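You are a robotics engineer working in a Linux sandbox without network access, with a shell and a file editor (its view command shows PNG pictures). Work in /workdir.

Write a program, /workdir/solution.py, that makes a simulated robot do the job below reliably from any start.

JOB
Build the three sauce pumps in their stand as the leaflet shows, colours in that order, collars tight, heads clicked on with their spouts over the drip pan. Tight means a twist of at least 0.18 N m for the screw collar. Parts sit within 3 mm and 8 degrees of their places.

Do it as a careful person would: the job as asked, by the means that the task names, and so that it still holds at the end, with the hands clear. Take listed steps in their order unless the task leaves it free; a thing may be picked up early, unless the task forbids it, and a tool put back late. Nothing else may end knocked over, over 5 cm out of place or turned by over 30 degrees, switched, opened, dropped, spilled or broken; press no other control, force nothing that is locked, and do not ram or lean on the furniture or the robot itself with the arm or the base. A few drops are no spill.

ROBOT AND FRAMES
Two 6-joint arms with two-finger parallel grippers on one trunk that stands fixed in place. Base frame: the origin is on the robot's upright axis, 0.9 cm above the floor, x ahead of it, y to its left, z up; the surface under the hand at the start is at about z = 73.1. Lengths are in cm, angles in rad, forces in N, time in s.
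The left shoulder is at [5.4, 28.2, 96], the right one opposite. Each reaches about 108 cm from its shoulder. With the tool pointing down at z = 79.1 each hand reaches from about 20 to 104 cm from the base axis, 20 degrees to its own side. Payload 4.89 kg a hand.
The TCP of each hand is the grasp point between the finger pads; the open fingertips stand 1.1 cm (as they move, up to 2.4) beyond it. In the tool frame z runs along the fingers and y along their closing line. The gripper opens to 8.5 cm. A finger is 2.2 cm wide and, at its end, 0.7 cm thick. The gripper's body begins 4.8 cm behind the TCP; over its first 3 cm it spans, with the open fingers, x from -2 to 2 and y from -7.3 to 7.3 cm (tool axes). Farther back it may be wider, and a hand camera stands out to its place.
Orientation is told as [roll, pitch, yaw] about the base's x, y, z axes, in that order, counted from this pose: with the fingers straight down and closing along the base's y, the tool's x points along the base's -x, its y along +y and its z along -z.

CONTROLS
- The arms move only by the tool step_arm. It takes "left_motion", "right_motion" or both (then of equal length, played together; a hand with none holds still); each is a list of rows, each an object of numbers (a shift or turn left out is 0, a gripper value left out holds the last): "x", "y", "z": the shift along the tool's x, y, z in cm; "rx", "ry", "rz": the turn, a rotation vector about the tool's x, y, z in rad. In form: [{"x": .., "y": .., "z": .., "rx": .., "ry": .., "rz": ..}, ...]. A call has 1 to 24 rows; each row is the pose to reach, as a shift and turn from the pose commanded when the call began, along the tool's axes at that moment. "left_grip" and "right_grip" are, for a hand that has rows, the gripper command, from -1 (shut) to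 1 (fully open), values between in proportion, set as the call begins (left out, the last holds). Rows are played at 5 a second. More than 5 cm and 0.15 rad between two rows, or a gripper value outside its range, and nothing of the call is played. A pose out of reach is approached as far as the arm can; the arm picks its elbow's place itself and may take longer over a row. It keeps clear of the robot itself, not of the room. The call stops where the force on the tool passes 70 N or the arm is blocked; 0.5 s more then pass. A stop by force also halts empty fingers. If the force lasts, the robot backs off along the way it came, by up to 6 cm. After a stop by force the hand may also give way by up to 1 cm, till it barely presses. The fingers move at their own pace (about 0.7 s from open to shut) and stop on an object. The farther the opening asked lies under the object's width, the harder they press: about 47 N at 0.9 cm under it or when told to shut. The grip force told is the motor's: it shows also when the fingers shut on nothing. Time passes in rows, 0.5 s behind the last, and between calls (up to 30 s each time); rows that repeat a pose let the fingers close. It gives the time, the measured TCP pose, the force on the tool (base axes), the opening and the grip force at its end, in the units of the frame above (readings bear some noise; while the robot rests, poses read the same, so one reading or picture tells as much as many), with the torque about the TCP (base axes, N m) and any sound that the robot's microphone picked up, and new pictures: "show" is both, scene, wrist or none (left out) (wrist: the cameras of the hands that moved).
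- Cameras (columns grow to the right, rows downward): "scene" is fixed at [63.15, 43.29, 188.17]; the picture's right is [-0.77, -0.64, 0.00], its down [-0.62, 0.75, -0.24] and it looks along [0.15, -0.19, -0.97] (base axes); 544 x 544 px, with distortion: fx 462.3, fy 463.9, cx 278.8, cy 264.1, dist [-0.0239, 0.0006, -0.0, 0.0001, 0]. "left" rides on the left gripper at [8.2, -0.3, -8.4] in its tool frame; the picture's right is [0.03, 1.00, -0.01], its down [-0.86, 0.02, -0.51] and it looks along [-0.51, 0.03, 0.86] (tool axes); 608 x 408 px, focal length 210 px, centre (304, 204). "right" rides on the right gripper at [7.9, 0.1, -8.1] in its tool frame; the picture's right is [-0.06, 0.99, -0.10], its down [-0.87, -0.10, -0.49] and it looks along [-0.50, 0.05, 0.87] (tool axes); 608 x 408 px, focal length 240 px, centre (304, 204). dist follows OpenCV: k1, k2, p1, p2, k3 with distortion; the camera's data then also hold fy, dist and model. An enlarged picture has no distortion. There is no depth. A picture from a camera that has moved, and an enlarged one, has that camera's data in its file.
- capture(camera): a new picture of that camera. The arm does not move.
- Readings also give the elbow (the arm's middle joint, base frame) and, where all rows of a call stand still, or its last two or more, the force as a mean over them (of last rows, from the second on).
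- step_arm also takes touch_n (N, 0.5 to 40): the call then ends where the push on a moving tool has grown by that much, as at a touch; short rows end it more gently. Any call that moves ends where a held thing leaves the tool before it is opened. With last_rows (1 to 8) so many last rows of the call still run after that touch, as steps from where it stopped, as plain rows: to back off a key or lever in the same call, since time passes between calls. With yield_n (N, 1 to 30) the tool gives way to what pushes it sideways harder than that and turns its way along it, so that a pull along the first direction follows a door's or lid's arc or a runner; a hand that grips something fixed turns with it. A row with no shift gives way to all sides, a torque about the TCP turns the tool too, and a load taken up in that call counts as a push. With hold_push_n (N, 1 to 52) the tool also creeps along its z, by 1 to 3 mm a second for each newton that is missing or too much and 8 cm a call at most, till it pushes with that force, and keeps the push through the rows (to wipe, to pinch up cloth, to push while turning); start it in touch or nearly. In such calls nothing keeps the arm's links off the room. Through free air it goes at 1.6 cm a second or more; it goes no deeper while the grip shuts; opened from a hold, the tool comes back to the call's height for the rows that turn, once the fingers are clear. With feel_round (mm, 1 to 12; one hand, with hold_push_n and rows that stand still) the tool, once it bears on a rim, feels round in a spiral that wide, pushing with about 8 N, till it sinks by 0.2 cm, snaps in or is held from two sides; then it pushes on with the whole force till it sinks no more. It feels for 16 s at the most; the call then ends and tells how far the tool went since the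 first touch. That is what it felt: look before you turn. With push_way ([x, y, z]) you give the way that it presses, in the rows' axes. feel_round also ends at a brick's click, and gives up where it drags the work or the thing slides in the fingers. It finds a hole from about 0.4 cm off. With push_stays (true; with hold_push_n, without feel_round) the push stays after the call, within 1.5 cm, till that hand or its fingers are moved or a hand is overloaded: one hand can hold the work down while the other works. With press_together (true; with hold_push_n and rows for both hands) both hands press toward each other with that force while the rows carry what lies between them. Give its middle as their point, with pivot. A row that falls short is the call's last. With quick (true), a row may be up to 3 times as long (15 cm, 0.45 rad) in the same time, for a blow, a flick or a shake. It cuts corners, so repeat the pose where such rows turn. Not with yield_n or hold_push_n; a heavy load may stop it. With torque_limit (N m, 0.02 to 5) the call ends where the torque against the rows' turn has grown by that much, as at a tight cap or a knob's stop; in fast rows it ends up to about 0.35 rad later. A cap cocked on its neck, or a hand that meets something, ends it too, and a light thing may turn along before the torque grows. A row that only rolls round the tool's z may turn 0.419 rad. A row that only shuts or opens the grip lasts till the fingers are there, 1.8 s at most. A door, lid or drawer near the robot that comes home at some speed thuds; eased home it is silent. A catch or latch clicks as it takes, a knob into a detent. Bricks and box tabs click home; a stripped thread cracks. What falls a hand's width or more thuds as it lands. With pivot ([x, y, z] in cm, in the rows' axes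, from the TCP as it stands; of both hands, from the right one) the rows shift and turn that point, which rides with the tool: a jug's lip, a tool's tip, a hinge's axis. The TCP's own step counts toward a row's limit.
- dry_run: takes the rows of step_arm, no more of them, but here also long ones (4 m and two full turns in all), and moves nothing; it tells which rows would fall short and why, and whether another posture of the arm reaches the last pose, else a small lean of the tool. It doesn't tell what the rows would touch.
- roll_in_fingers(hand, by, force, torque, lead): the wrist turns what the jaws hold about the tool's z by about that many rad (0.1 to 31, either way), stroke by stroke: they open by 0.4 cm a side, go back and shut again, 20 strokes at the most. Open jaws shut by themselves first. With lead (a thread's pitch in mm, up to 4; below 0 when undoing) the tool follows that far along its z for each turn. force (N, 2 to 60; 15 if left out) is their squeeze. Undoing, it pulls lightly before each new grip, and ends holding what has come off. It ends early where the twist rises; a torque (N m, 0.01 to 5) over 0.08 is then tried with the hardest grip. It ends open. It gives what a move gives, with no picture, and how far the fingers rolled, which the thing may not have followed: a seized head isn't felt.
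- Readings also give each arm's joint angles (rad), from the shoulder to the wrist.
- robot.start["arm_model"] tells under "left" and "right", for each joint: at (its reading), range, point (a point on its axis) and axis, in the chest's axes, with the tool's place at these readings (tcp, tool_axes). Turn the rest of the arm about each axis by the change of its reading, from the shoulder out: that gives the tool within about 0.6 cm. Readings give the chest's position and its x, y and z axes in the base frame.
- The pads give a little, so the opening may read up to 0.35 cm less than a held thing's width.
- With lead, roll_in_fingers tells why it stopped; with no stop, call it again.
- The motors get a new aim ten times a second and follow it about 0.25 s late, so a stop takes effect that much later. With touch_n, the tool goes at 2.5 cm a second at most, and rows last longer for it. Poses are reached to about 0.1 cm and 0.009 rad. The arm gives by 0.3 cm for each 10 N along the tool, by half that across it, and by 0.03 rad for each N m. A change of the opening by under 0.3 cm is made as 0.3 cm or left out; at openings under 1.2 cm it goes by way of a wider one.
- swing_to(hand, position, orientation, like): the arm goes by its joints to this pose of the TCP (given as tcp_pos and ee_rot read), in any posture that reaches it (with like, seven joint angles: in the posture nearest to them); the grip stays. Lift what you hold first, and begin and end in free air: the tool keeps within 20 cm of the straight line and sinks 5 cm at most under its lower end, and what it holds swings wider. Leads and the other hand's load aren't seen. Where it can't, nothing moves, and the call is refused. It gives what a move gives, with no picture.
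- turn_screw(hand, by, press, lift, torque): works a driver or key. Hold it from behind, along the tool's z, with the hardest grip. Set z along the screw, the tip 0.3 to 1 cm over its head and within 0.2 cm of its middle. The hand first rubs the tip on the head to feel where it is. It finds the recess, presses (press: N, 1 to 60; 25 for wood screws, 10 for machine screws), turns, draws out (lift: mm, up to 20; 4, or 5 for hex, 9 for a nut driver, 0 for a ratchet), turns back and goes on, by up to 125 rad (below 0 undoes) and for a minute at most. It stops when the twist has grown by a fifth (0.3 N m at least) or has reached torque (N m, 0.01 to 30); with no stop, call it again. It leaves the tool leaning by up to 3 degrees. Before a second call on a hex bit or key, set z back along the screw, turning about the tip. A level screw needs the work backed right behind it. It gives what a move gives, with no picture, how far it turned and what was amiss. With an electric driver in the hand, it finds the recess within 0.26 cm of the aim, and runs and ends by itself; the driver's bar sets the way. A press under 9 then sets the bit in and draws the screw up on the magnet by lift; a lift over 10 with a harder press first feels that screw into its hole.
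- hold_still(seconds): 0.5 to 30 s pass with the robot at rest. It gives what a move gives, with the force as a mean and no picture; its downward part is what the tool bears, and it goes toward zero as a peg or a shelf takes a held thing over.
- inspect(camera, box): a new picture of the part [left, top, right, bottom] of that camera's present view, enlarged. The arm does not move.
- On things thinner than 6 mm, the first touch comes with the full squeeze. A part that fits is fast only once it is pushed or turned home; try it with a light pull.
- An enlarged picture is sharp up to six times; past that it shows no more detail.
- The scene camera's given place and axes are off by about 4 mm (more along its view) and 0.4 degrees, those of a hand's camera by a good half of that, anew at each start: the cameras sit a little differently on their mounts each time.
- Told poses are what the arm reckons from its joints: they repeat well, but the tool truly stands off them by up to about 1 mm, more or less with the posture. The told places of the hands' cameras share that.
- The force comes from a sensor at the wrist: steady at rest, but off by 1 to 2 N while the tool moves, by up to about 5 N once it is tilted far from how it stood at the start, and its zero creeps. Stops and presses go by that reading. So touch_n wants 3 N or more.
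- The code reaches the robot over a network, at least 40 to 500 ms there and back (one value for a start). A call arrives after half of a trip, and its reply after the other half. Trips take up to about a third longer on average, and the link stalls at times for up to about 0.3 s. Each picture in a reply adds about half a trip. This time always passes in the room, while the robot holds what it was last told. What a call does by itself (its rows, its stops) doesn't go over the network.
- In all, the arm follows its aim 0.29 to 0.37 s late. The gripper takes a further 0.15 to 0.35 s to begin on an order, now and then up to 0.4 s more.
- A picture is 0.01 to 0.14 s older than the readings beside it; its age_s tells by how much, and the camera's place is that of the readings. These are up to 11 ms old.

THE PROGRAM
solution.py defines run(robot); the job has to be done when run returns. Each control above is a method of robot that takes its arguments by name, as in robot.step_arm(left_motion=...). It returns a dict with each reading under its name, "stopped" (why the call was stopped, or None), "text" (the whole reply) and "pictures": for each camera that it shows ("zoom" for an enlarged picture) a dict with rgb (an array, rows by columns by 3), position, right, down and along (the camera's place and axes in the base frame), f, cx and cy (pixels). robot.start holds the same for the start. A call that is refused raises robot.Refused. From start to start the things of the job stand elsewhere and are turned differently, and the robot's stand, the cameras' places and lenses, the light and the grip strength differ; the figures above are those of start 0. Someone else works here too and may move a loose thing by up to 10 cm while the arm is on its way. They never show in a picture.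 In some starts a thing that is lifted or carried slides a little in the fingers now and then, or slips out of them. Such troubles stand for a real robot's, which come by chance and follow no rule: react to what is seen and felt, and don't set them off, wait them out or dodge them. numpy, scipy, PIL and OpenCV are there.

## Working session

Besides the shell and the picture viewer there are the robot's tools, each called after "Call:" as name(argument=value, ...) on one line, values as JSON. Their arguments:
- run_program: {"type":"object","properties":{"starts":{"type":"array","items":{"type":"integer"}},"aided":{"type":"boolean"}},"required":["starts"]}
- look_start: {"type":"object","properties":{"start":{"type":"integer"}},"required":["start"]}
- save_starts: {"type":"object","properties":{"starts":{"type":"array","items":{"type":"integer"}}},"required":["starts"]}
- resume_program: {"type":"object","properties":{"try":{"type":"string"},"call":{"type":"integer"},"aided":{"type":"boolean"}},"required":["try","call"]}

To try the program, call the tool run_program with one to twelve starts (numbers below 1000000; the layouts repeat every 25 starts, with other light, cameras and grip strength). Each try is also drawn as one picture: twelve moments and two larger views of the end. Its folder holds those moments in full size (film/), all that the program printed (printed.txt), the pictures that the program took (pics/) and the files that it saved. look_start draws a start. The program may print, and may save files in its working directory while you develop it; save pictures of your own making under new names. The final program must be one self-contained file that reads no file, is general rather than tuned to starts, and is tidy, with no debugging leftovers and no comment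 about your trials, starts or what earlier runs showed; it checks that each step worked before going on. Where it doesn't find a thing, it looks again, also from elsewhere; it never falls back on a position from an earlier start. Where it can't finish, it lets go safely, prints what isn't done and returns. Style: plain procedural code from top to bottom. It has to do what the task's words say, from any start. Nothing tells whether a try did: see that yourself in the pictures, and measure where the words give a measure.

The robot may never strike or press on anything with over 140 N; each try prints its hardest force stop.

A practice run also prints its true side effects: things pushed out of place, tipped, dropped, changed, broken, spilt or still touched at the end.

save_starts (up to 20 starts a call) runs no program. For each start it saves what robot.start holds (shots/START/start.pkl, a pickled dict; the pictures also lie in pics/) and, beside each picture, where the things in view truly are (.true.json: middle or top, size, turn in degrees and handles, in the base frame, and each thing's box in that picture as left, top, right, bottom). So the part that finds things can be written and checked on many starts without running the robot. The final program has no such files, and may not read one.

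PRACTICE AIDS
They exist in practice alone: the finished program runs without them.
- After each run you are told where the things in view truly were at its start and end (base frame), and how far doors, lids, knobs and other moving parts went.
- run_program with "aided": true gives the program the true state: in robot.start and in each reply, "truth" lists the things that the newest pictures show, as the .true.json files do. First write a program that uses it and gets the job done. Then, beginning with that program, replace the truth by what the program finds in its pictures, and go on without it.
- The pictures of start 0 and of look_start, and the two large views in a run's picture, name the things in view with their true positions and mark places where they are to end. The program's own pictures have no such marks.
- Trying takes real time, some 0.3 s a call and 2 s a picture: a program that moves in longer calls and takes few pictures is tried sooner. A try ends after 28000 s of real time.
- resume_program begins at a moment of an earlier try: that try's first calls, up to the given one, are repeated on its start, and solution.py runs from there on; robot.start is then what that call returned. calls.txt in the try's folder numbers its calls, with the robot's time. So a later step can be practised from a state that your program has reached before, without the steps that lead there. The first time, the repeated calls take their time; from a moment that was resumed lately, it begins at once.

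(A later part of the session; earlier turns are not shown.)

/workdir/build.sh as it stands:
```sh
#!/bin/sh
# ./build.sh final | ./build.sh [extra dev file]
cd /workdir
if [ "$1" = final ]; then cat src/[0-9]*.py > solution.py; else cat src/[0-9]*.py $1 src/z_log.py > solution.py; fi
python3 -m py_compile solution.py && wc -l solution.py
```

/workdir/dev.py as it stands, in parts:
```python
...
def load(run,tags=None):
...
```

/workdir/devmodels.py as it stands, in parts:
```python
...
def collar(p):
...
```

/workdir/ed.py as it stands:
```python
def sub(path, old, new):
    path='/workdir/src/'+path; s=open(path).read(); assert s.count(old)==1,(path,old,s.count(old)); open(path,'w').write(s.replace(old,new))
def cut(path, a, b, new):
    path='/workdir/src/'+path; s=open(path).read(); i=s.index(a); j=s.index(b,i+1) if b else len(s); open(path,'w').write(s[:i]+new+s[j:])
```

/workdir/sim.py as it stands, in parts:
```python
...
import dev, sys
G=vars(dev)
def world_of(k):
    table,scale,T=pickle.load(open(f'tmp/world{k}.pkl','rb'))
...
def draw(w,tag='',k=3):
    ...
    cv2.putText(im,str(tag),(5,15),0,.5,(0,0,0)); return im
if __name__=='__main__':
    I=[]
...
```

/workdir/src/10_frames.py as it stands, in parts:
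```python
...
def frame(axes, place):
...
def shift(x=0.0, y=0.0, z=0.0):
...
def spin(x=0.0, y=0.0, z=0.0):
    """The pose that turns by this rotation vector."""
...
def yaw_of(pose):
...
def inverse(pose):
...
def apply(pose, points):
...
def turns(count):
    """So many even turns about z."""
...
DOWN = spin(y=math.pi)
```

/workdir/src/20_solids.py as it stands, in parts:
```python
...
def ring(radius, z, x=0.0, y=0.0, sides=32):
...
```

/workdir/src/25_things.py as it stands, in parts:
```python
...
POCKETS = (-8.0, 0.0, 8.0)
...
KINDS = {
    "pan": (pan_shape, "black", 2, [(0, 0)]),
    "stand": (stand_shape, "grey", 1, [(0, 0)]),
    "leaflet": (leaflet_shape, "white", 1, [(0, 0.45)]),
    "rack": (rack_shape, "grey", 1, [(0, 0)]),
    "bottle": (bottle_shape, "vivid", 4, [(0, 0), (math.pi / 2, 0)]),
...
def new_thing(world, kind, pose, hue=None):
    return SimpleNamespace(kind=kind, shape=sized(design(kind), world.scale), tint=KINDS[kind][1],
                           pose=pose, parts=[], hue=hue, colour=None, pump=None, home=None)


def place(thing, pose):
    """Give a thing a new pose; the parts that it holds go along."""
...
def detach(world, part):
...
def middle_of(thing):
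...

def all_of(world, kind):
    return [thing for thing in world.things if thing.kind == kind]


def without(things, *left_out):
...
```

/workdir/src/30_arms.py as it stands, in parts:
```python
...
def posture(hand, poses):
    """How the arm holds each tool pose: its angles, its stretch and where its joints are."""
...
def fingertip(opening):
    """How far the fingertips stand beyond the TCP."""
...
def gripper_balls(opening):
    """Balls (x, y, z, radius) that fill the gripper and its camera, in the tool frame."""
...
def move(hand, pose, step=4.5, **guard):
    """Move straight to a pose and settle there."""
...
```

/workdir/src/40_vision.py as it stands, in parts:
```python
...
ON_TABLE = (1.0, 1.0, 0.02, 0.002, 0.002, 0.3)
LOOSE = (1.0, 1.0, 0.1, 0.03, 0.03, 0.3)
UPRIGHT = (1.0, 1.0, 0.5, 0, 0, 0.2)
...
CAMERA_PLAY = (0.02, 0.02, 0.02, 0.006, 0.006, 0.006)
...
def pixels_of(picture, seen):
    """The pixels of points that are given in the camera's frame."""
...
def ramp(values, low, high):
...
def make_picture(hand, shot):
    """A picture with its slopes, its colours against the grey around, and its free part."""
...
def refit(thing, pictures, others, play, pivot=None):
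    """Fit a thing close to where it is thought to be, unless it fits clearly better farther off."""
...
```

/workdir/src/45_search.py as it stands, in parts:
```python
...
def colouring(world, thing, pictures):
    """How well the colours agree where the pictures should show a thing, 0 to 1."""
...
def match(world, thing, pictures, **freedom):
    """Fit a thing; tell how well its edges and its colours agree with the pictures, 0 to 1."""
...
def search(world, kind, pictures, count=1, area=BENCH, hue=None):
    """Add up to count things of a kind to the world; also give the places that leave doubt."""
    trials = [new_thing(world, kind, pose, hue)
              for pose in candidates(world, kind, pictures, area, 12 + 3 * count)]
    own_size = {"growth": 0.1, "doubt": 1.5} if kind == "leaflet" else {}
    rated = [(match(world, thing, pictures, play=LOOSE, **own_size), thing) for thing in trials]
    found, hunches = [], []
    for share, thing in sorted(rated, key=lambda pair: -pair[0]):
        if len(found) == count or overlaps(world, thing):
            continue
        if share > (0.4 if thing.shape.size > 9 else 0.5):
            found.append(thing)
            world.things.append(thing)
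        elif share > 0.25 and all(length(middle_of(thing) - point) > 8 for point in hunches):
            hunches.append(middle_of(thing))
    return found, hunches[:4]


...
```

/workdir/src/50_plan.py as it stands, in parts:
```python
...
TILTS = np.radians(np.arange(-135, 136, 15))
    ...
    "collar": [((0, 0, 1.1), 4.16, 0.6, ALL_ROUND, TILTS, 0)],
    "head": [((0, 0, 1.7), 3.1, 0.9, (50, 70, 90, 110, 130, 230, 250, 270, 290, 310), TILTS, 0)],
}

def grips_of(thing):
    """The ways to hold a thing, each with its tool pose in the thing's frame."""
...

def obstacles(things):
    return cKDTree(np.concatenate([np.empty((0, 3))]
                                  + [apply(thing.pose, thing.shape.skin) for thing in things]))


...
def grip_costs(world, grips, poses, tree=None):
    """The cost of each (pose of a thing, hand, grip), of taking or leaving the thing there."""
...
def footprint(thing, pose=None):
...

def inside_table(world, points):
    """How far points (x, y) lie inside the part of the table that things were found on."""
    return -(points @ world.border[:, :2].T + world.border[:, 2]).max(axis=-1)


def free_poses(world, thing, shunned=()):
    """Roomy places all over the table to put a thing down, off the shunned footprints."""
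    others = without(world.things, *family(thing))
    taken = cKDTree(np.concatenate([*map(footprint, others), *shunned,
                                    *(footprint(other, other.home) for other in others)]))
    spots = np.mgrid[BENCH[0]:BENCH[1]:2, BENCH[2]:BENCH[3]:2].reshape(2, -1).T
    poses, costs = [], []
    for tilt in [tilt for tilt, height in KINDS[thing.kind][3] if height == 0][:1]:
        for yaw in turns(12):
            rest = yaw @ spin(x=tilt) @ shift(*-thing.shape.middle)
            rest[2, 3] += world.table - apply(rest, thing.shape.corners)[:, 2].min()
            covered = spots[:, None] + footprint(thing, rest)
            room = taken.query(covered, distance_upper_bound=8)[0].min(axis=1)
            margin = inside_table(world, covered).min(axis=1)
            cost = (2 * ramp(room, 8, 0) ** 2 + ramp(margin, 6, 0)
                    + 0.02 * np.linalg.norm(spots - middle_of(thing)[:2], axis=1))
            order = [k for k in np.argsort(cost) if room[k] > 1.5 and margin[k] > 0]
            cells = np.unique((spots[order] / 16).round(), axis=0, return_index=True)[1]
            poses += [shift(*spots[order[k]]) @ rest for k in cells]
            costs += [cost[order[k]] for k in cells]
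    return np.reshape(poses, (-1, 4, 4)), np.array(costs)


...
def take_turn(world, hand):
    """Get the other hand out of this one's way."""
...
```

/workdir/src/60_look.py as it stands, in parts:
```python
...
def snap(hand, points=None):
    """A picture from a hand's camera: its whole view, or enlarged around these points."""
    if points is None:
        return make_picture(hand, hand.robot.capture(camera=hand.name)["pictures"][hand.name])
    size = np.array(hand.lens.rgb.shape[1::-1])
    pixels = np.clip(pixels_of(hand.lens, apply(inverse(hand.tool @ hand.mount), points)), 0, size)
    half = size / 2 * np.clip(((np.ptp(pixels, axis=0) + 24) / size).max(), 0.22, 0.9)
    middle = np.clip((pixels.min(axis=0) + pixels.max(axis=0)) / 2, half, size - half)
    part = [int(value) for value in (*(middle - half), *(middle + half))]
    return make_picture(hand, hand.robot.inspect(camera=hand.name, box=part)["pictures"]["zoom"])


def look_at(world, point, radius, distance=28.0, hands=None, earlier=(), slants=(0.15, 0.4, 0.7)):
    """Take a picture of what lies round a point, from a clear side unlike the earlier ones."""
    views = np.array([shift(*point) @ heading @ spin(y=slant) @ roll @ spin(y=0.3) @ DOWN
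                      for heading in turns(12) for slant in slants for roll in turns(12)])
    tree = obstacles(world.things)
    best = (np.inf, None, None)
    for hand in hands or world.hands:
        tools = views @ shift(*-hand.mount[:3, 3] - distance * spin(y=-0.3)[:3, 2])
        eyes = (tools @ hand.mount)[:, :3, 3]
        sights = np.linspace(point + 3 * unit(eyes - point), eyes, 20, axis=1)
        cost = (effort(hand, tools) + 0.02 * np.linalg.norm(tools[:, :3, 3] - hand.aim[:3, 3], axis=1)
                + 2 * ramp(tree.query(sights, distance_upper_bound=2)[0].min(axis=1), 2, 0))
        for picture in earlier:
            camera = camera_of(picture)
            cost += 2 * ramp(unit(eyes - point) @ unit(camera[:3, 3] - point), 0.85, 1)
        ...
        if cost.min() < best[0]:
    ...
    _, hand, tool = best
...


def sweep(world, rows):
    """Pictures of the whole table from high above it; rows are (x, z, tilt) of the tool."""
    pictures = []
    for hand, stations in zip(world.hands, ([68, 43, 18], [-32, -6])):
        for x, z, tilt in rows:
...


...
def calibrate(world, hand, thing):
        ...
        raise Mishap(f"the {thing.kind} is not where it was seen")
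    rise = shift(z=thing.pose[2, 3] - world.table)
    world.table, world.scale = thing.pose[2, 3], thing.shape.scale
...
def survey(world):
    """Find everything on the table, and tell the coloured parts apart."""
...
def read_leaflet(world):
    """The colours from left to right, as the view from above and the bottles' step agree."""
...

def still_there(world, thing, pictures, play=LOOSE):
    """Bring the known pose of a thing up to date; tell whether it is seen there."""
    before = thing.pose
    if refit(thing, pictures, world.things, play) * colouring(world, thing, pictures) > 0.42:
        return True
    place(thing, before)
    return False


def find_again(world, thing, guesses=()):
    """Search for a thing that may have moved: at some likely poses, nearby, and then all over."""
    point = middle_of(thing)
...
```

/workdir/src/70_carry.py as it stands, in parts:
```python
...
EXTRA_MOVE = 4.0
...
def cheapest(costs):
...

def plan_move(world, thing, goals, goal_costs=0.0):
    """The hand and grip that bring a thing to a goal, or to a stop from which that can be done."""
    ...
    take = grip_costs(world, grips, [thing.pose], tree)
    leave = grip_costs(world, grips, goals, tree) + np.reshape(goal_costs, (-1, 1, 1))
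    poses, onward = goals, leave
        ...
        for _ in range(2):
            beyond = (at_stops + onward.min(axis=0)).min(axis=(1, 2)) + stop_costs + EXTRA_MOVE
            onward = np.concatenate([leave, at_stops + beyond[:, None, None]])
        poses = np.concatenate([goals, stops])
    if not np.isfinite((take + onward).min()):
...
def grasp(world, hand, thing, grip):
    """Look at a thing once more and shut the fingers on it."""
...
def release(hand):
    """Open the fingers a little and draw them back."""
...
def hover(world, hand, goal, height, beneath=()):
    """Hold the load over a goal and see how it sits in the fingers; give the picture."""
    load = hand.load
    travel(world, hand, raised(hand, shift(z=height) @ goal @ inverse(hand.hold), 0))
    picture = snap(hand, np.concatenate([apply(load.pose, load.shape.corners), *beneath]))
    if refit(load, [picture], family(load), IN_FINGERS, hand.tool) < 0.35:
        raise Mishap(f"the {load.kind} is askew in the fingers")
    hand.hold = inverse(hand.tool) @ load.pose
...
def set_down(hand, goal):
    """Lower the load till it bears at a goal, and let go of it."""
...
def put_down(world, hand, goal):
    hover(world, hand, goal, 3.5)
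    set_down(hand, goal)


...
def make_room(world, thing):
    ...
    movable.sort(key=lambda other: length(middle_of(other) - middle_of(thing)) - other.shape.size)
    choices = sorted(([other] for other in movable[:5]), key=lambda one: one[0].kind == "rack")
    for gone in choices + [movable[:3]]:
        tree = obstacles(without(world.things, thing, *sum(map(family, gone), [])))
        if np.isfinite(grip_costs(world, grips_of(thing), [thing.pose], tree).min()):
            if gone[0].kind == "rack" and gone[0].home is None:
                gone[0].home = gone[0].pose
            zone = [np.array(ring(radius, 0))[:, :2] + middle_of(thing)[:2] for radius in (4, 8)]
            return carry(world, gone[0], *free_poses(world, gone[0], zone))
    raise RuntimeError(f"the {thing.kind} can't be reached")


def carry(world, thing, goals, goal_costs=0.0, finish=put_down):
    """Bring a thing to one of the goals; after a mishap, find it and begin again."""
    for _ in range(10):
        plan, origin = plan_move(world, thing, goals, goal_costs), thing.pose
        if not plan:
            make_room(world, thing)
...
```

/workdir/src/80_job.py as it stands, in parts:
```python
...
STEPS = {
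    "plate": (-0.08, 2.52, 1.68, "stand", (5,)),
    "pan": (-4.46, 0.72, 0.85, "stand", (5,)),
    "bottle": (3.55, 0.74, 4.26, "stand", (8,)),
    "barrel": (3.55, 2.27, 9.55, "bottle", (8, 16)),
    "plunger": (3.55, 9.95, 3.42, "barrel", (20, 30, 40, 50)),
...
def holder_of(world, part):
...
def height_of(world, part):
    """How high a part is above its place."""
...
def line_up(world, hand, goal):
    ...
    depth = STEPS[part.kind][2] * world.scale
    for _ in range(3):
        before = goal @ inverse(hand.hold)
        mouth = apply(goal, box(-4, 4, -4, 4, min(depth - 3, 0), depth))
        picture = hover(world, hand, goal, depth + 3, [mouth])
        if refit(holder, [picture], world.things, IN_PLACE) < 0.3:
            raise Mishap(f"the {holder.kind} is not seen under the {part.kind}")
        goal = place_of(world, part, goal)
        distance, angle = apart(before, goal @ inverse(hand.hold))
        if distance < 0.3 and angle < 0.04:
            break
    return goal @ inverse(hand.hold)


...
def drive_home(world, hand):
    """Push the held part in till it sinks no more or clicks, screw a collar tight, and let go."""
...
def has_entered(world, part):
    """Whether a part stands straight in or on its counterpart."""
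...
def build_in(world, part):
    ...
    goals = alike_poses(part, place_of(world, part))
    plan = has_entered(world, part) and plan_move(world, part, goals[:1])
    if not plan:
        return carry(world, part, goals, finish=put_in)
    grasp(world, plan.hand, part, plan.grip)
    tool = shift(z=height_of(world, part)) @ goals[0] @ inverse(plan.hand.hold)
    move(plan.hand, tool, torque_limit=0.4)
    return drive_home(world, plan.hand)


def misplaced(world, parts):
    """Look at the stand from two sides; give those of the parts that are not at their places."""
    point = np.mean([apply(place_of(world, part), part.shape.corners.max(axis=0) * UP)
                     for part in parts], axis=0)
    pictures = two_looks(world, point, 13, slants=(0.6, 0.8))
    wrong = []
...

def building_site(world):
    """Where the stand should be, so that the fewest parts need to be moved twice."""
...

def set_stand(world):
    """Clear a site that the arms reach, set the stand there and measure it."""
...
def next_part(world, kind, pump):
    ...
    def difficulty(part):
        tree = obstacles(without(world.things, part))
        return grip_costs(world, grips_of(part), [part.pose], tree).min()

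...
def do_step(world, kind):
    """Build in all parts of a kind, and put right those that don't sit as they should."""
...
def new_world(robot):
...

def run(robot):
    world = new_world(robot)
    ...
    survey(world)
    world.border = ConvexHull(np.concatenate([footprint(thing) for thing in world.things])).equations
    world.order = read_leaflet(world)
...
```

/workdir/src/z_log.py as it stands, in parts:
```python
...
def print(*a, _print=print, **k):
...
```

View /workdir/tmp/a.png

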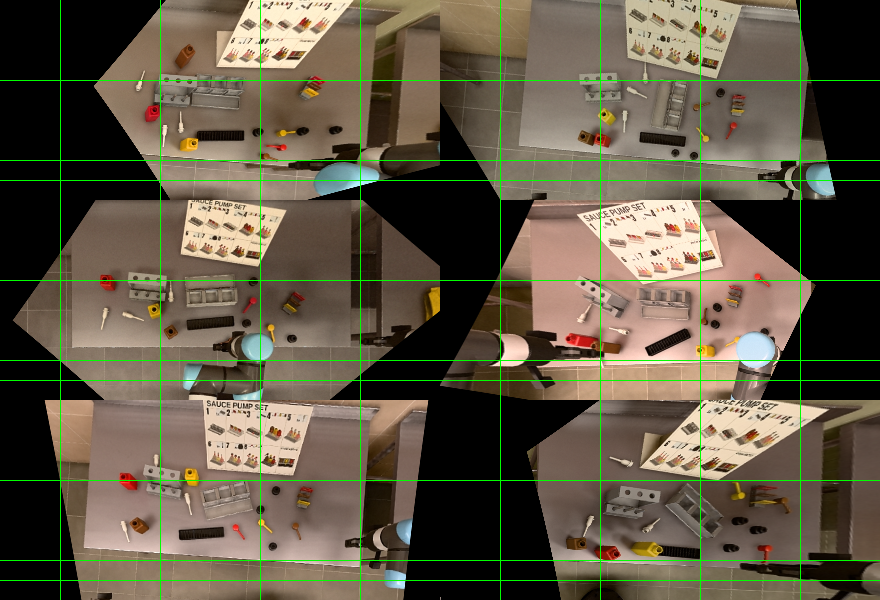

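```bash
cd /workdir && python3 - <<'E'
from ed import *
sub('25_things.py',"""pose=pose, parts=[], hue=hue, colour=None, pump=None, home=None)""","""pose=pose, parts=[], hue=hue, colour=None, pump=None, fast=False,
                           home=None)""")
sub('25_things.py',"""def all_of(world, kind):""",'''def on_table(world, thing):
    """Whether a thing stands upright on the bare table."""
    return thing.pose[2, 2] > 0.995 and abs(thing.pose[2, 3] - world.table) < 0.25


def all_of(world, kind):''')
sub('45_search.py',"""            found.append(thing)
""","""            if on_table(world, thing) and KINDS[kind][3][0] == (0, 0):
                thing.pose = shift(*middle_of(thing)[:2], world.table) @ spin(z=yaw_of(thing.pose))
                thing.pose = thing.pose @ shift(*-thing.shape.middle[:2])
            found.append(thing)
""")
cut('60_look.py',"    if points is None:\n","def look_at",'''    if points is not None:
        size = np.array(hand.lens.rgb.shape[1::-1])
        seen = apply(inverse(hand.tool @ hand.mount), points)
        pixels = np.clip(pixels_of(hand.lens, seen), 0, size)
        half = size / 2 * max(((np.ptp(pixels, axis=0) + 24) / size).max(), 0.22)
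        if half[0] < 0.45 * size[0]:
            middle = np.clip((pixels.min(axis=0) + pixels.max(axis=0)) / 2, half, size - half)
            part = [int(value) for value in (*(middle - half), *(middle + half))]
            reply = hand.robot.inspect(camera=hand.name, box=part)
            return make_picture(hand, reply["pictures"]["zoom"])
    return make_picture(hand, hand.robot.capture(camera=hand.name)["pictures"][hand.name])


''')
cut('60_look.py',"    pictures = []\n    for distance in (34","    rise = shift",'''    for _ in range(3):
        pictures = []
        for distance in (34, 27, 31, 27):
            pictures.append(look_at(world, middle_of(thing), min(thing.shape.size + 3, 13),
                                    distance, [hand], pictures))
        if all(still_there(world, thing, [picture]) for picture in pictures):
            break
        find_again(world, thing)
    else:
        raise RuntimeError(f"the {thing.kind} can't be measured")
    match(world, thing, pictures, play=UPRIGHT, growth=0.02, mount=CAMERA_PLAY)
''')
cut('60_look.py',"def still_there","def find_again",'''def still_there(world, thing, pictures, play=LOOSE):
    """Bring the known pose of a thing up to date; tell whether it is seen there."""
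    before = thing.pose
    share = refit(thing, pictures, world.things, ON_TABLE if on_table(world, thing) else play)
    if share * colouring(world, thing, pictures) > (0.33 if thing.shape.size > 9 else 0.42):
        return True
    place(thing, before)
    return False


''')
sub('50_plan.py',"""    "head": [((0, 0, 1.7), 3.1, 0.9, (50, 70, 90, 110, 130, 230, 250, 270, 290, 310), TILTS, 0)],
""","""    "head": [((0, 0, 1.7), 3.1, 0.9, range(50, 131, 20), TILTS, 0),
             ((0, 0, 1.7), 3.1, 0.9, range(230, 311, 20), TILTS, 0.5)],
""")
sub('50_plan.py','''def inside_table(world, points):''','''def table_border(world):
    """The lines round the things on the table, with some more room to the left and right."""
    points = np.concatenate([footprint(thing) for thing in world.things])
    wider = np.concatenate([points + (0, 8), points - (0, 8)])
    wider = wider[np.abs(wider[:, 1] - points[:, 1].mean()) < 55]
    return ConvexHull(np.concatenate([points, wider])).equations


def inside_table(world, points):''')
sub('50_plan.py','''"""How far points (x, y) lie inside the part of the table that things were found on."""''','''"""How far points (x, y) lie inside the known part of the table."""''')
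sub('80_job.py',"ConvexHull(np.concatenate([footprint(thing) for thing in world.things])).equations","table_border(world)")
sub('70_carry.py','''    hover(world, hand, goal, 3.5)
    set_down(hand, goal)
''','''    load = hand.load
    hover(world, hand, goal, 3.5)
    set_down(hand, goal)
    place(load, goal)
''')
cut('80_job.py',"    grasp(world, plan.hand, part, plan.grip)\n","def misplaced",'''    try:
        grasp(world, plan.hand, part, plan.grip)
        tool = shift(z=height_of(world, part)) @ goals[0] @ inverse(plan.hand.hold)
        move(plan.hand, tool, torque_limit=0.4)
        return drive_home(world, plan.hand)
    except Mishap as mishap:
        print(mishap)
        return release(plan.hand)


''')
s=open('sim.py').read(); i=s.index("if __name__")
s=s[:i]+'''def shuffle(w,seed):
    """new places for the small parts, like the task's own"""
    r=np.random.default_rng(seed); S=all_of(w,'stand')[0]; P=np.concatenate([footprint(t) for t in w.things]); x0=P[:,0].min(); y0=S.pose[1,3]
    L=[t for t in w.things if t.kind in ('bottle','barrel','head','collar')]; rest=without(w.things,*L)
    for t in L:
        tree=cKDTree(np.concatenate([footprint(o) for o in rest]))
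        while 1:
            m=middle_of(t); left=t.kind in('bottle','barrel')
            p=shift(r.uniform(x0,110 if t.kind=='barrel' else 104),y0+(r.uniform(5,55) if left else -r.uniform(5,50)))@spin(z=r.uniform(0,6.3))@shift(-m[0],-m[1])@t.pose
            f=footprint(t,p)
            if tree.query(f)[0].min()>1.5 and f[:,0].min()>x0: break
        t.pose=p; rest.append(t)
def dry(k,seed=0):
    w=world_of(k); log=[]
    if k==8: all_of(w,'leaflet')[0].pose=shift(106,15,w.table+.45)@spin(z=-math.pi/2)
    while len(all_of(w,'barrel'))<3 or len(all_of(w,'bottle'))<3 or len(all_of(w,'collar'))<3:
        R=all_of(w,'rack')[0]; b=all_of(w,'barrel')[0]; m=middle_of(b)
        t=new_thing(w,'barrel',R.pose@shift(1,13,m[2]-w.table)@spin(z=3.0)@spin(x=1.447)@shift(*-b.shape.middle)); w.things.append(t)
    all_of(w,'rack')[0].parts=all_of(w,'plunger'); all_of(w,'block')[0].parts=all_of(w,'plate')
    for kind in('bottle','plate','head'):
        for t,c in zip(all_of(w,kind),np.random.default_rng(k+seed).permutation(w.order)): t.colour=c
    if seed: shuffle(w,seed*100+k)
    w.border=table_border(w)
    def g(world,hand,thing,grip):
        detach(world,thing); hand.load=thing; hand.grip=grip; T=thing.pose@grip.pose; hand.t0=math.degrees(math.acos(min(1,-T[2,2])))
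    def tag(hand,goal): return '%s%s%d/%d'%(hand.load.kind[:3],hand.name[0].upper(),hand.t0,math.degrees(math.acos(min(1,-(goal@hand.grip.pose)[2,2])))+.5)+('*%g'%hand.grip.cost if hand.grip.cost else '')
    def pd(world,hand,goal): log.append('('+tag(hand,goal)+')'); place(hand.load,goal); hand.load=None
    def pi(world,hand,goal): log.append(tag(hand,goal)); place(hand.load,goal); hand.load.fast=True; holder_of(world,hand.load).parts.append(hand.load); hand.load=None
    G.update(grasp=g,lift=lambda *a:None,put_down=pd,put_in=pi,calibrate=lambda *a:None,misplaced=lambda *a:[]); carry.__defaults__=(0.0,pd)
    t0=time.time()
    try:
        set_stand(w)
        for kind in STEPS: do_step(w,kind)
        R=all_of(w,'rack')[0]
        if R.home is not None: carry(w,R,R.home[None])
    except Exception as e: log.append('FAIL '+repr(e)); cv2.imwrite(f'tmp/f{k}_{seed}.png',draw(w,(k,seed),5))
    print(k,seed,'%.0fs'%(time.time()-t0),all_of(w,'stand')[0].pose[:2,3].round(),' '.join(l for l in log if V or not l.endswith('L0/0') and not l.endswith('R0/0')),flush=True)
    return w
V=0
if __name__=='__main__':
    for a in sys.argv[1:]: dry(*map(int,a.split('.')))
'''
open('sim.py','w').write(s)
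E
./build.sh; export OMP_NUM_THREADS=1; (timeout 550 python3 sim.py 0 1 2 3 4 5 > tmp/o1 2>&1 &  timeout 550 python3 sim.py 6 7 8 9 10 11 > tmp/o2 2>&1; wait); cat tmp/o1 tmp/o2
```

```text
1763 solution.py
0 0 95s [70.  2.] (panL0/0) (heaR0/0) (colR0/0) (staL0/0) plaR15/15 plaR15/15 plaR1/0 panL0/0*1 barL27/60 barL38/45 (racL15/15) (racL0/0) (racL0/0) (racL0/0) (racL0/0) (racL0/0) (racL0/0) (racL0/0) (racL0/0) (racL0/0) FAIL RuntimeError('the barrel could not be brought to its place')
1 0 21s [80. 24.] (botL0/0) (staL15/15) plaL16/15 plaL31/30 plaL15/15 panL0/0*1 barL23/60 barL37/45 barL27/60 colR30/30 FAIL RuntimeError("the head can't be reached")
2 0 40s [70.  0.] (panL0/0) (heaR0/0) (heaR0/0) (heaR0/0) (colL0/0) (staL0/0*1) plaR14/15 plaR14/15 panL0/0*1 botL45/45 barL23/60 barL39/45 barL38/45
3 0 57s [68.  4.] (panL14/15) (heaR1/0) (colL0/0) (colL0/0) (staL0/0) plaR2/0 plaR2/0 plaR1/0 panL0/0*1 (barL5/7) barL37/45 barL39/45 (barL6/7) barL37/45 colR14/15 heaR1/0
4 0 40s [ 60. -12.] (staL0/0) plaR1/0 plaR16/15 panL0/0*1 barL37/45 barL38/45 (racL0/0) (barL6/7) barL37/45 (racL0/1)
5 0 30s [84. 26.] (panL30/30) (staL0/0) plaL31/30 plaL30/30 plaL15/15 (heaL14/15) (panR14/15) panL0/0*1 botL30/30 barL22/60 (barL7/7) barL37/45 barL39/45 FAIL RuntimeError("the collar can't be reached")
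6 0 42s [82. 22.] (staL0/0) panL0/0*1 (barL7/7) barL37/45 barL27/60 (racL1/0) (barL6/7) barL37/45 colL15/15 colL14/15 heaL30/30 (heaR30/30) (racL0/2)
7 0 66s [70.  0.] (panL15/15) (heaR0/0) (colL0/0) (colL0/0) (staL0/0) plaR15/15 plaR15/15 (panL14/15) panL0/0*1 barL38/45 (racL1/0) (barL35/37) barL37/45 (barL20/22) barL37/45 heaL29/30 (racL0/1)
8 0 47s [70.  2.] (panL0/0) (botR0/0) (heaR0/0) (colR0/0) (staL0/0) plaR1/0 plaR15/15 panL0/0*1 barL38/45 barL38/45 (barL7/7) barL37/45 heaR14/15
9 0 43s [60. 12.] (staL14/15) plaR16/15 plaR2/0 plaR1/0 panL0/0*1 botL14/15 botL15/15 (barL6/7) barL37/45 (barL6/7) barL37/45 FAIL RuntimeError("the barrel can't be reached")
10 0 27s [ 60. -12.] (colR0/0) (staR14/15) plaR16/15 plaR15/15 plaR1/0 panR0/0*1 botL15/15 barL38/45 barL26/60 barL23/60 FAIL RuntimeError("the head can't be reached")
11 0 22s [70.  2.] (panL0/0) (colL0/0) (staL0/0) plaR16/15 plaR1/0 plaR2/0 panL0/0*1 barL25/60 barL38/45 FAIL RuntimeError("the barrel can't be reached")
```

```bash
cd /workdir && python3 - <<'E'
from ed import *
cut('80_job.py',"def building_site","def set_stand",'''def can_screw(world, hand, seats):
    """Whether a hand can stand straight over each of these seats of a collar."""
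    return posture(hand, shift(z=11) @ seats @ DOWN).stretch < 79.5


def building_site(world):
    """Where the stand should be, so that the fewest things need to be moved twice."""
    stand = all_of(world, "stand")[0]
    sites = np.array([shift(x, y, world.table) @ spin(z=-math.pi / 2)
                      for x in range(60, 90, 2) for y in range(-16, 40, 2)])
    margin = np.array([inside_table(world, apply(site, stand.shape.corners)[:, :2]).min()
                       for site in sites])
    sites, costs = sites[margin > -1], ramp(margin[margin > -1], 5, -1)
    half = stand.shape.corners[:, :2].max(axis=0)
    for number, thing in enumerate(without(world.things, stand)):
        offsets = (footprint(thing) - sites[:, None, :2, 3]) @ sites[:, :2, :2]
        room = (np.abs(offsets) - half).max(axis=2).min(axis=1)
        price = 1 if thing.kind in STEPS and thing.kind not in ("plate", "plunger") else 30
        costs += price * (room < 3) + 0.5 * ramp(room, 9, 3)
        if thing.kind in STEPS and thing.kind != "barrel":
            pump = world.order.index(thing.colour) if thing.colour else number % 3
            seats = sites @ shift(POCKETS[pump], *STEPS[thing.kind][:2])
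            goals = shift(z=STEPS[thing.kind][2] - 3) @ seats[:, None] @ turns(
                KINDS[thing.kind][2] or 4)
            grips = grips_of(thing)
            ways = (grip_costs(world, grips, goals.reshape(-1, 4, 4))
                    + grip_costs(world, grips, [thing.pose])).min(axis=2)
            ways = ways.reshape(len(sites), -1, 2).min(axis=1)
            if thing.kind == "collar":
                able = np.transpose([can_screw(world, hand, seats) for hand in world.hands])
                ways, costs = np.where(able, ways, np.inf), costs + 100 * ~able.any(axis=1)
            costs += np.minimum(ways.min(axis=1) / EXTRA_MOVE, price) * (room >= 3)
    return sites[np.argmin(costs)]


''')
sub('70_carry.py',"np.reshape(goal_costs, (-1, 1, 1))","goal_costs")
sub('50_plan.py',"np.reshape(poses, (-1, 4, 4)), np.array(costs)","np.reshape(poses, (-1, 4, 4)), np.reshape(costs, (-1, 1, 1))")
sub('70_carry.py',"""            beyond = (at_stops + onward.min(axis=0)).min(axis=(1, 2)) + stop_costs + EXTRA_MOVE
            onward = np.concatenate([leave, at_stops + beyond[:, None, None]])
""","""            beyond = (at_stops + onward.min(axis=0)).min(axis=(1, 2), keepdims=True)
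            onward = np.concatenate([leave, at_stops + stop_costs + EXTRA_MOVE + beyond])
""")
sub('80_job.py',"""    plan = has_entered(world, part) and plan_move(world, part, goals[:1])
    if not plan:
        return carry(world, part, goals, finish=put_in)
""","""    hand_costs = np.array([[0 if part.kind != "collar" or can_screw(world, hand, goals[0])
                            else np.inf] for hand in world.hands])
    plan = has_entered(world, part) and plan_move(world, part, goals[:1], hand_costs)
    if not plan:
        return carry(world, part, goals, hand_costs, put_in)
""")
s=open('sim.py').read()
s=s.replace("    t0=time.time()\n","""    def mr(world,thing):
        tree=obstacles(without(world.things,thing)); gr=grips_of(thing)
        log.append('ROOM %s %s free%d/%d'%(thing.kind,apply(thing.pose,[(0,0,0),(0,0,10)])[:,:2].round().astype(int).tolist(),np.isfinite(grip_costs(world,gr,[thing.pose],tree)).sum(),np.isfinite(grip_costs(world,gr,[thing.pose])).sum()))
        if sum('ROOM' in l for l in log)>3: raise RuntimeError('loop')
        pickle.dump((world,thing),open(f'tmp/room{k}_{seed}.pkl','wb')); MR(world,thing)
    G.update(make_room=mr); t0=time.time()
""").replace("G=vars(dev)\n","G=vars(dev); MR=make_room\n")
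open('sim.py','w').write(s)
E
./build.sh; export OMP_NUM_THREADS=1; (timeout 550 python3 sim.py 0 1 4 5 > tmp/o1 2>&1 &  timeout 550 python3 sim.py 7 9 10 11 > tmp/o2 2>&1; wait); cat tmp/o1 tmp/o2
```

```text
1775 solution.py
0 0 42s [72. 20.] (panL0/0) (staL0/0) plaR30/30 plaR15/15 plaR1/0 panR0/0*1 barL27/60 barL38/45 ROOM barrel [[101, 48], [111, 49]] free0/44 (racL15/15) ROOM barrel [[101, 48], [111, 49]] free0/44 (racL0/0) ROOM barrel [[101, 48], [111, 49]] free0/44 (racL0/0) ROOM barrel [[101, 48], [111, 49]] free0/44 FAIL RuntimeError('loop')
1 0 26s [84. 26.] (botL0/0) (staL15/15) plaL16/15 plaL31/30 plaL15/15 panL0/0*1 barL23/60 barL37/45 barL27/60 (colR0/0) ROOM head [[106, -7], [106, -7]] free0/0 FAIL RuntimeError("the head can't be reached")
4 0 41s [82. 22.] (colL0/0) (staL0/0) plaL46/45 plaR31/30 plaR15/15 panL0/0*1 barL37/45 barL38/45 ROOM barrel [[90, 55], [99, 56]] free0/98 (racL0/0) (barL6/7) barL37/45 heaR29/30 (racL0/1)
5 0 29s [86. 28.] (panL0/0) (staL0/0) plaL31/30 plaL30/30 plaL15/15 panL0/0*1 botL30/30 barL22/60 (barL7/7) barL37/45 barL39/45 pluL14/15 colL29/30 heaL1/0 heaL14/15
7 0 43s [82. 16.] (colR0/0) (staL0/0) plaR45/45 plaR30/30 plaR15/15 panL0/0*1 barL38/45 ROOM barrel [[102, 50], [110, 44]] free0/66 (racL1/0) (barL35/37) barL37/45 (barL20/22) barL37/45 colL15/15 heaR44/45 heaL15/15 (racL0/1)
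9 0 45s [78. 18.] (panL0/0) (heaR0/0) (staL14/15) plaR31/30 plaR17/15 plaR1/0 panL0/0*1 botL14/15 botL15/15 (barL6/7) barL37/45 (barL6/7) barL37/45 ROOM barrel [[100, 48], [110, 44]] free0/76 FAIL RuntimeError("the barrel can't be reached")
10 0 31s [76. 12.] (panL0/0) (colR0/0) (staL14/15) plaR16/15 plaR15/15 plaR1/0 panL0/0*1 botL15/15 barL38/45 barL26/60 barL23/60 colL14/15 heaL15/15 heaR15/15 ROOM head [[107, -11], [107, -11]] free0/1 FAIL RuntimeError("the head can't be reached")
11 0 24s [74.  6.] (panL0/0) (staL0/0) plaR16/15 plaR1/0 plaR2/0 panL0/0*1 barL25/60 barL38/45 ROOM barrel [[112, 47], [108, 37]] free0/60 FAIL RuntimeError("the barrel can't be reached")
```

```bash
cd /workdir && python3 - <<'E'
from ed import *
cut('50_plan.py',"TILTS = ","def obstacles",'''TILTS = range(-135, 136, 15)
SIDEWAYS = range(24, 157, 6)
ROUND = range(0, 360, 15)
MAKESHIFT = 3

# Ways to hold each kind: the frame between the pads, the width there, how far the tips reach past
# it, the closing lines (degrees about its z from y), the tilts about them (degrees), and a cost.
# Makeshift holds are for things that lie far off or cramped.
HOLDS = {
    "stand": [(shift(0, 3.55, 4.0), 6.8, 1.5, (0, 180), TILTS, 0),
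              (shift(0, 0.45, 4.0), 0.6, 0.9, (0, 180), TILTS, 1),
              *((shift(x, 2.9, 3.6), 2.44, 1.5, (90, 270), TILTS, 2) for x in (-4, 4))],
    "rack": [(shift(0, 6, 9.9), 5.0, 1.8, (0, 180), TILTS, 0)],
    "plate": [(shift(z=3.5), 6.0, 0.65, (90, 270), TILTS, 0),
              (shift(z=3.8), 6.0, 0.6, (90, 270), TILTS, 1)],
    "pan": [(shift(z=1.4), 5.24, 0.8, (0, 180), TILTS, 0),
            *((shift(0, y, 1.8), 0.2, 0.4, (0, 180), [0], 1) for y in (-2.52, 2.52))],
    "bottle": [(shift(z=8.0), 5.38, 1.1, ROUND[::6], TILTS, 0),
               (shift(z=10.6), 3.14, 0.7, ROUND[::2], TILTS[5:14], 1.5)],
    "barrel": [(shift(z=11.3), 2.1, 0.8, ROUND, TILTS[3:16], 0),
               (shift(z=8.0), 2.1, 0.6, ROUND, [*TILTS[:7], *TILTS[12:]], 0),
               *((shift(z=z), width, 0.25, range(0, 360, 6), SIDEWAYS, MAKESHIFT)
                 for z, width in ((1.2, 0.75), (3, 0.75), (4.4, 0.75), (7.2, 2.1), (8.2, 2.1),
                                  (9.7, 3.12), (11.1, 2.1)))],
    "plunger": [(shift(z=6.5), 1.2, 1.0, ROUND[::2], TILTS, 0)],
    "collar": [(shift(z=1.1), 4.16, 0.6, ROUND[::2], TILTS, 0),
               (shift(z=2.7), 2.96, 0.3, ROUND, TILTS, MAKESHIFT)],
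    "head": [(shift(z=1.7), 3.1, 0.9, range(50, 131, 20), TILTS, 0),
             (shift(z=1.7), 3.1, 0.9, range(230, 311, 20), TILTS, 0.5),
             (shift(z=1.9), 3.1, 0.3, range(50, 131, 10), range(-66, 67, 6), MAKESHIFT),
             *((shift(0, -y, 1.74) @ spin(x=math.pi / 2), 0.86, 0.3, range(0, 360, 6), SIDEWAYS,
                MAKESHIFT) for y in (3.5, 5.8))],
}


def grips_of(thing, limit=np.inf):
    """The ways to hold a thing that cost less than a limit, with the tool's pose in its frame."""
    scale, grips = thing.shape.scale, []
    for between_pads, width, bite, lines, tilts, cost in HOLDS[thing.kind]:
        if cost < limit:
            centre = frame(between_pads[:3, :3], scale * between_pads[:3, 3])
            tool = DOWN @ shift(z=bite - fingertip(width * scale))
            grips += [SimpleNamespace(
                pose=centre @ spin(z=math.radians(line)) @ spin(y=math.radians(tilt)) @ tool @ roll,
                width=width * scale, opening=width * scale + (1 if cost < MAKESHIFT else 0.5),
                cost=cost) for roll in turns(1 if cost < MAKESHIFT else 2)
                for line in lines for tilt in tilts]
    return grips


''')
sub('70_carry.py',"""    leave = grip_costs(""","""    useful = np.array([grip.cost < MAKESHIFT for grip in grips])
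    useful[np.argsort(take[0].min(axis=0))[:40]] = True
    grips, take = [grip for grip, kept in zip(grips, useful) if kept], take[..., useful]
    leave = grip_costs(""")
sub('80_job.py',"            grips = grips_of(thing)\n","            grips = grips_of(thing, MAKESHIFT)\n")
sub('80_job.py',"grips_of(part), [part.pose], tree","grips_of(part, MAKESHIFT), [part.pose], tree")
cut('70_carry.py',"    choices = sorted(","def carry",'''    choices = sorted(([other] for other in movable[:5]), key=lambda one: one[0].kind == "rack")
    grips = grips_of(thing)
    for gone in choices + [movable[:3]]:
        tree = obstacles(without(world.things, thing, *sum(map(family, gone), [])))
        costs = grip_costs(world, grips, [thing.pose], tree)
        if gone and np.isfinite(costs.min()):
            if gone[0].kind == "rack" and gone[0].home is None:
                gone[0].home = gone[0].pose
            tool = thing.pose @ grips[cheapest(costs)[2]].pose
            zone = [np.array(ring(radius, 0, x, y))[:, :2] for radius in (1, 3.5, 6)
                    for x, y, _ in apply(tool, [(0, 0, -back) for back in (0, 6, 12, 18)])]
            return carry(world, gone[0], *free_poses(world, gone[0], zone))
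    raise RuntimeError(f"the {thing.kind} can't be reached")


''')
E
cat > t7.py <<'E'
from sim import *
w=world_of(0); tree=obstacles(all_of(w,'leaflet')); tree=cKDTree([[0,0,0.]])
for kind,y,X in (('barrel',45,(104,106,108,110,112)),('head',-8,(100,102,104,106,108)),('collar',-8,(102,104,106,107)),('bottle',38,(106,108,110,112))):
    t=all_of(w,kind)[0]; g=grips_of(t); c=apply(t.pose,(t.shape.corners.min(0)+t.shape.corners.max(0))/2); t0=time.time()
    for x in X:
        C=grip_costs(w,g,shift(x,y)@turns(24)@shift(-c[0],-c[1])@t.pose,tree).min(axis=(1,2))
        print(kind,len(g),x,''.join('.' if not np.isfinite(v) else str(int(v)) for v in C))
    print('%.2fs'%((time.time()-t0)/len(X)/24))
E
python3 t7.py
```

```text
barrel 19968 104 300000000000332100001133
barrel 19968 106 310000000003333211111333
barrel 19968 108 331000000013344421144443
barrel 19968 110 43310000013344..42444..4
barrel 19968 112 4441000013444....444....
0.06s
head 6124 100 111100111110000000111001
head 6124 102 111111121111000111131111
head 6124 104 333311332111111111133113
head 6124 106 333334444111111111444433
head 6124 108 444444445421111125544444
0.02s
collar 1140 102 333333333333333333333333
collar 1140 104 333333333333333333333333
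collar 1140 106 444444444444444444444444
collar 1140 107 444444444444444444444444
0.00s
bottle 184 106 001000001000001000001000
bottle 184 108 011100012100012100011100
bottle 184 110 112111112111112111112111
bottle 184 112 122211122211122211122211
0.00s
```

```bash
cd /workdir && ./build.sh; sed -i "s/if V or not l.endswith('L0\/0') and not l.endswith('R0\/0')/if V or l[0] in '(RF' or '*3' in l or '\/6' in l or '\/45' in l and l[:3]!='bar'/" sim.py; export OMP_NUM_THREADS=1; (timeout 570 python3 sim.py 0 1 2 3 4 5 > tmp/o1 2>&1 &  timeout 570 python3 sim.py 6 7 8 9 10 11 > tmp/o2 2>&1; wait); cat tmp/o1 tmp/o2
```

```text
1793 solution.py
0 0 55s [72. 20.] (panL0/0) (staL0/0) barL27/60 ROOM barrel [[101, 48], [111, 49]] free0/986 (racL15/15) (barL30/31*3) barL22/60 (heaR30/30) (racL14/15)
1 0 30s [84. 26.] (botL0/0) (staL15/15) barL23/60 barL27/60 (colR0/0) (heaR30/31*3)
2 0 32s [76. 18.] (panR0/0) (staL0/0*1) botL45/45 barL23/60 (colR0/0)
3 0 61s [78. 18.] (panL14/15) (staL0/0) (barL5/7) (barL6/7) (barL9/8) (colR14/15)
4 0 39s [82. 22.] (colL0/0) (staL0/0) plaL46/45 (barL13/14*3)
5 0 30s [86. 28.] (panL0/0) (staL0/0) barL22/60 (barL7/7)
6 0 44s [84. 24.] (staL0/0) (barL7/7) barL27/60 (barL0/1*3) (heaR30/30)
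7 0 39s [82. 16.] (colR0/0) (staL0/0) plaR45/45 (barL30/32*3) (barL13/14*3) heaR44/45
8 0 45s [74. 14.] (panR0/0) (staL0/0) barL23/60 (barL7/7)
9 0 51s [78. 18.] (panL0/0) (heaR0/0) (staL14/15) (barL6/7) (barL6/7) ROOM barrel [[100, 48], [110, 44]] free0/1596 ROOM rack [[94, 49], [95, 49]] free0/0 FAIL RuntimeError("the rack can't be reached")
10 0 36s [76. 12.] (panL0/0) (colR0/0) (staL14/15) barL26/60 barL23/60 heaR30/30*3
11 0 42s [74.  6.] (panL0/0) (staL0/0) barL25/60 barL36/54*3
```

```bash
cd /workdir && python3 - <<'E'
from ed import *
sub('50_plan.py',"""    "rack": [(shift(0, 6, 9.9), 5.0, 1.8, (0, 180), TILTS, 0)],
""","""    "rack": [(shift(0, 6, 9.9), 5.0, 1.8, (0, 180), TILTS, 0),
             *((shift(x, 0, 2.2), 4.0, 0.6, (0, 180), TILTS, 1) for x in (-2.75, 2.75))],
""")
sub('70_carry.py',"""    leave = grip_costs(world, grips, goals, tree) + goal_costs
""","""    leave = grip_costs(world, grips, goals, tree) + goal_costs
    leave[..., [grip.cost >= MAKESHIFT for grip in grips]] = np.inf
""")
E
cat > t7.py <<'E'
from sim import *
for k in range(12):
    w=world_of(k); R=all_of(w,'rack')[0]; g=grips_of(R); tree=obstacles(all_of(w,'plunger'))
    C=grip_costs(w,g,[R.pose],tree)[0,0]
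    print(k,R.pose[:2,3].round(),round(math.degrees(yaw_of(R.pose))),[C[[x.cost==c for x in g]].min().round(1) for c in (0,1)])
# self collision of the base hold with the bridge
R.pose=shift(z=w.table)
sk=apply(R.pose,R.shape.skin); tree=cKDTree(sk[sk[:,2]>w.table+3.2])
for x in g:
    T=R.pose@x.pose
    if x.cost==1 and T[2,2]<-.6 and x.pose[0,3]>-.5:
        B=gripper_balls(x.opening); d=tree.query(apply(T,B[:,:3]))[0]-B[:,3]; print(T[:3,2].round(2),d.min().round(2),B[d.argmin()].round(1))
E
python3 t7.py; python3 - <<'E'
import json,glob
for k in (4,7,9):
    T=json.load(open(glob.glob(f'/workdir/shots/{k}/pics/*scene.true.json')[0]))
    T=T if isinstance(T,list) else T['things']
    for t in T:
        if 'barrel' in str(t.get('name')) or 'rack' in str(t.get('name')): print(k,{a:b for a,b in t.items() if a not in('box',)})
E
```

```text
0 [92. 57.] -113 [np.float64(0.4), np.float64(1.1)]
1 [80. 53.] -122 [np.float64(0.0), np.float64(1.0)]
2 [89. 45.] -94 [np.float64(0.3), np.float64(1.1)]
3 [90. 47.] -88 [np.float64(inf), np.float64(1.1)]
4 [84. 53.] -74 [np.float64(0.1), np.float64(1.1)]
5 [91. 57.] -95 [np.float64(0.8), np.float64(1.1)]
6 [80. 53.] -89 [np.float64(0.1), np.float64(1.1)]
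7 [87. 53.] -94 [np.float64(0.2), np.float64(1.1)]
8 [88. 46.] -122 [np.float64(0.0), np.float64(1.1)]
9 [94. 49.] -101 [np.float64(inf), np.float64(1.2)]
10 [87. 43.] -78 [np.float64(0.1), np.float64(1.1)]
11 [85. 41.] -98 [np.float64(0.1), np.float64(1.1)]
[ 0.71  0.   -0.71] -2.22 [ 0.   4.  -9.   2.4]
[ 0.5   0.   -0.87] -0.76 [ 0.   4.  -9.   2.4]
[ 0.26  0.   -0.97] -1.13 [ 0.   3.6 -4.6  2.2]
[ 0.  0. -1.] -1.34 [ 0.   3.6 -4.6  2.2]
[-0.26  0.   -0.97] -1.13 [ 0.   3.6 -4.6  2.2]
[-0.5   0.   -0.87] -0.76 [ 0.   4.  -9.   2.4]
[-0.71  0.   -0.71] -1.35 [ 0.   3.6 -4.6  2.2]
[-0.71  0.   -0.71] -1.35 [ 0.  -3.6 -4.6  2.2]
[-0.5   0.   -0.87] -0.76 [ 0.  -4.  -9.   2.4]
[-0.26  0.   -0.97] -1.13 [ 0.  -3.6 -4.6  2.2]
[-0.  0. -1.] -1.34 [ 0.  -3.6 -4.6  2.2]
[ 0.26 -0.   -0.97] -1.13 [ 0.  -3.6 -4.6  2.2]
[ 0.5  -0.   -0.87] -0.76 [ 0.  -4.  -9.   2.4]
[ 0.71 -0.   -0.71] -2.22 [ 0.  -4.  -9.   2.4]
4 {'name': 'pump barrel', 'centre': [60.7, 57.8, 74.5], 'size': [3.0, 3.0, 10.5], 'yaw': -19.0, 'tilt': 84, 'foot_top_z': [72.0, 77.0]}
4 {'name': 'pump barrel', 'centre': [71.0, 59.2, 74.5], 'size': [3.0, 3.0, 10.5], 'yaw': 173.0, 'tilt': 84, 'foot_top_z': [72.0, 77.0]}
4 {'name': 'pump barrel', 'centre': [74.7, 56.0, 74.5], 'size': [3.0, 3.0, 10.5], 'yaw': 11.0, 'tilt': 84, 'foot_top_z': [72.0, 77.0]}
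7 {'name': 'pump barrel', 'centre': [96.8, 53.9, 76.1], 'size': [3.1, 3.1, 11.0], 'yaw': -49.0, 'tilt': 81, 'foot_top_z': [73.2, 79.1]}
7 {'name': 'pump barrel', 'centre': [90.6, 63.7, 75.9], 'size': [3.1, 3.1, 11.0], 'yaw': -111.0, 'tilt': 84, 'foot_top_z': [73.2, 78.5]}
7 {'name': 'pump barrel', 'centre': [106.1, 47.2, 75.9], 'size': [3.1, 3.1, 11.0], 'yaw': 60.0, 'tilt': 84, 'foot_top_z': [73.2, 78.5]}
9 {'name': 'pump barrel', 'centre': [107.1, 52.9, 75.8], 'size': [3.0, 3.0, 10.4], 'yaw': 88.0, 'tilt': 86, 'foot_top_z': [74.0, 77.6]}
9 {'name': 'pump barrel', 'centre': [74.3, 68.3, 75.5], 'size': [3.0, 3.0, 10.4], 'yaw': 102.0, 'tilt': 84, 'foot_top_z': [73.0, 78.0]}
9 {'name': 'pump barrel', 'centre': [88.1, 36.6, 75.5], 'size': [3.0, 3.0, 10.4], 'yaw': 100.0, 'tilt': 84, 'foot_top_z': [73.0, 78.0]}
```

```bash
cd /workdir && python3 - <<'E'
from ed import *
cut('50_plan.py','''    "rack": [(''','''    "plate": [''','''    "rack": [(shift(0, 6, 9.9) @ spin(x=lean), 5.0, 1.8, (0, 180), TILTS, 5 * abs(lean))
             for lean in (-0.25, 0, 0.25)],
''')
cut('80_job.py',"def run(robot):",None,'''def tidy_up(world):
    """Put back the rack if it had to be moved, and take the hands clear."""
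    for rack in all_of(world, "rack"):
        if rack.home is not None:
            carry(world, rack, rack.home[None])
    for hand in world.hands:
        take_turn(world, hand)


def run(robot):
    world = new_world(robot)
    survey(world)
    world.border = table_border(world)
    world.order = read_leaflet(world)
    set_stand(world)
    for kind in STEPS:
        do_step(world, kind)
    tidy_up(world)
''')
E
./build.sh
```

```text
1799 solution.py
```

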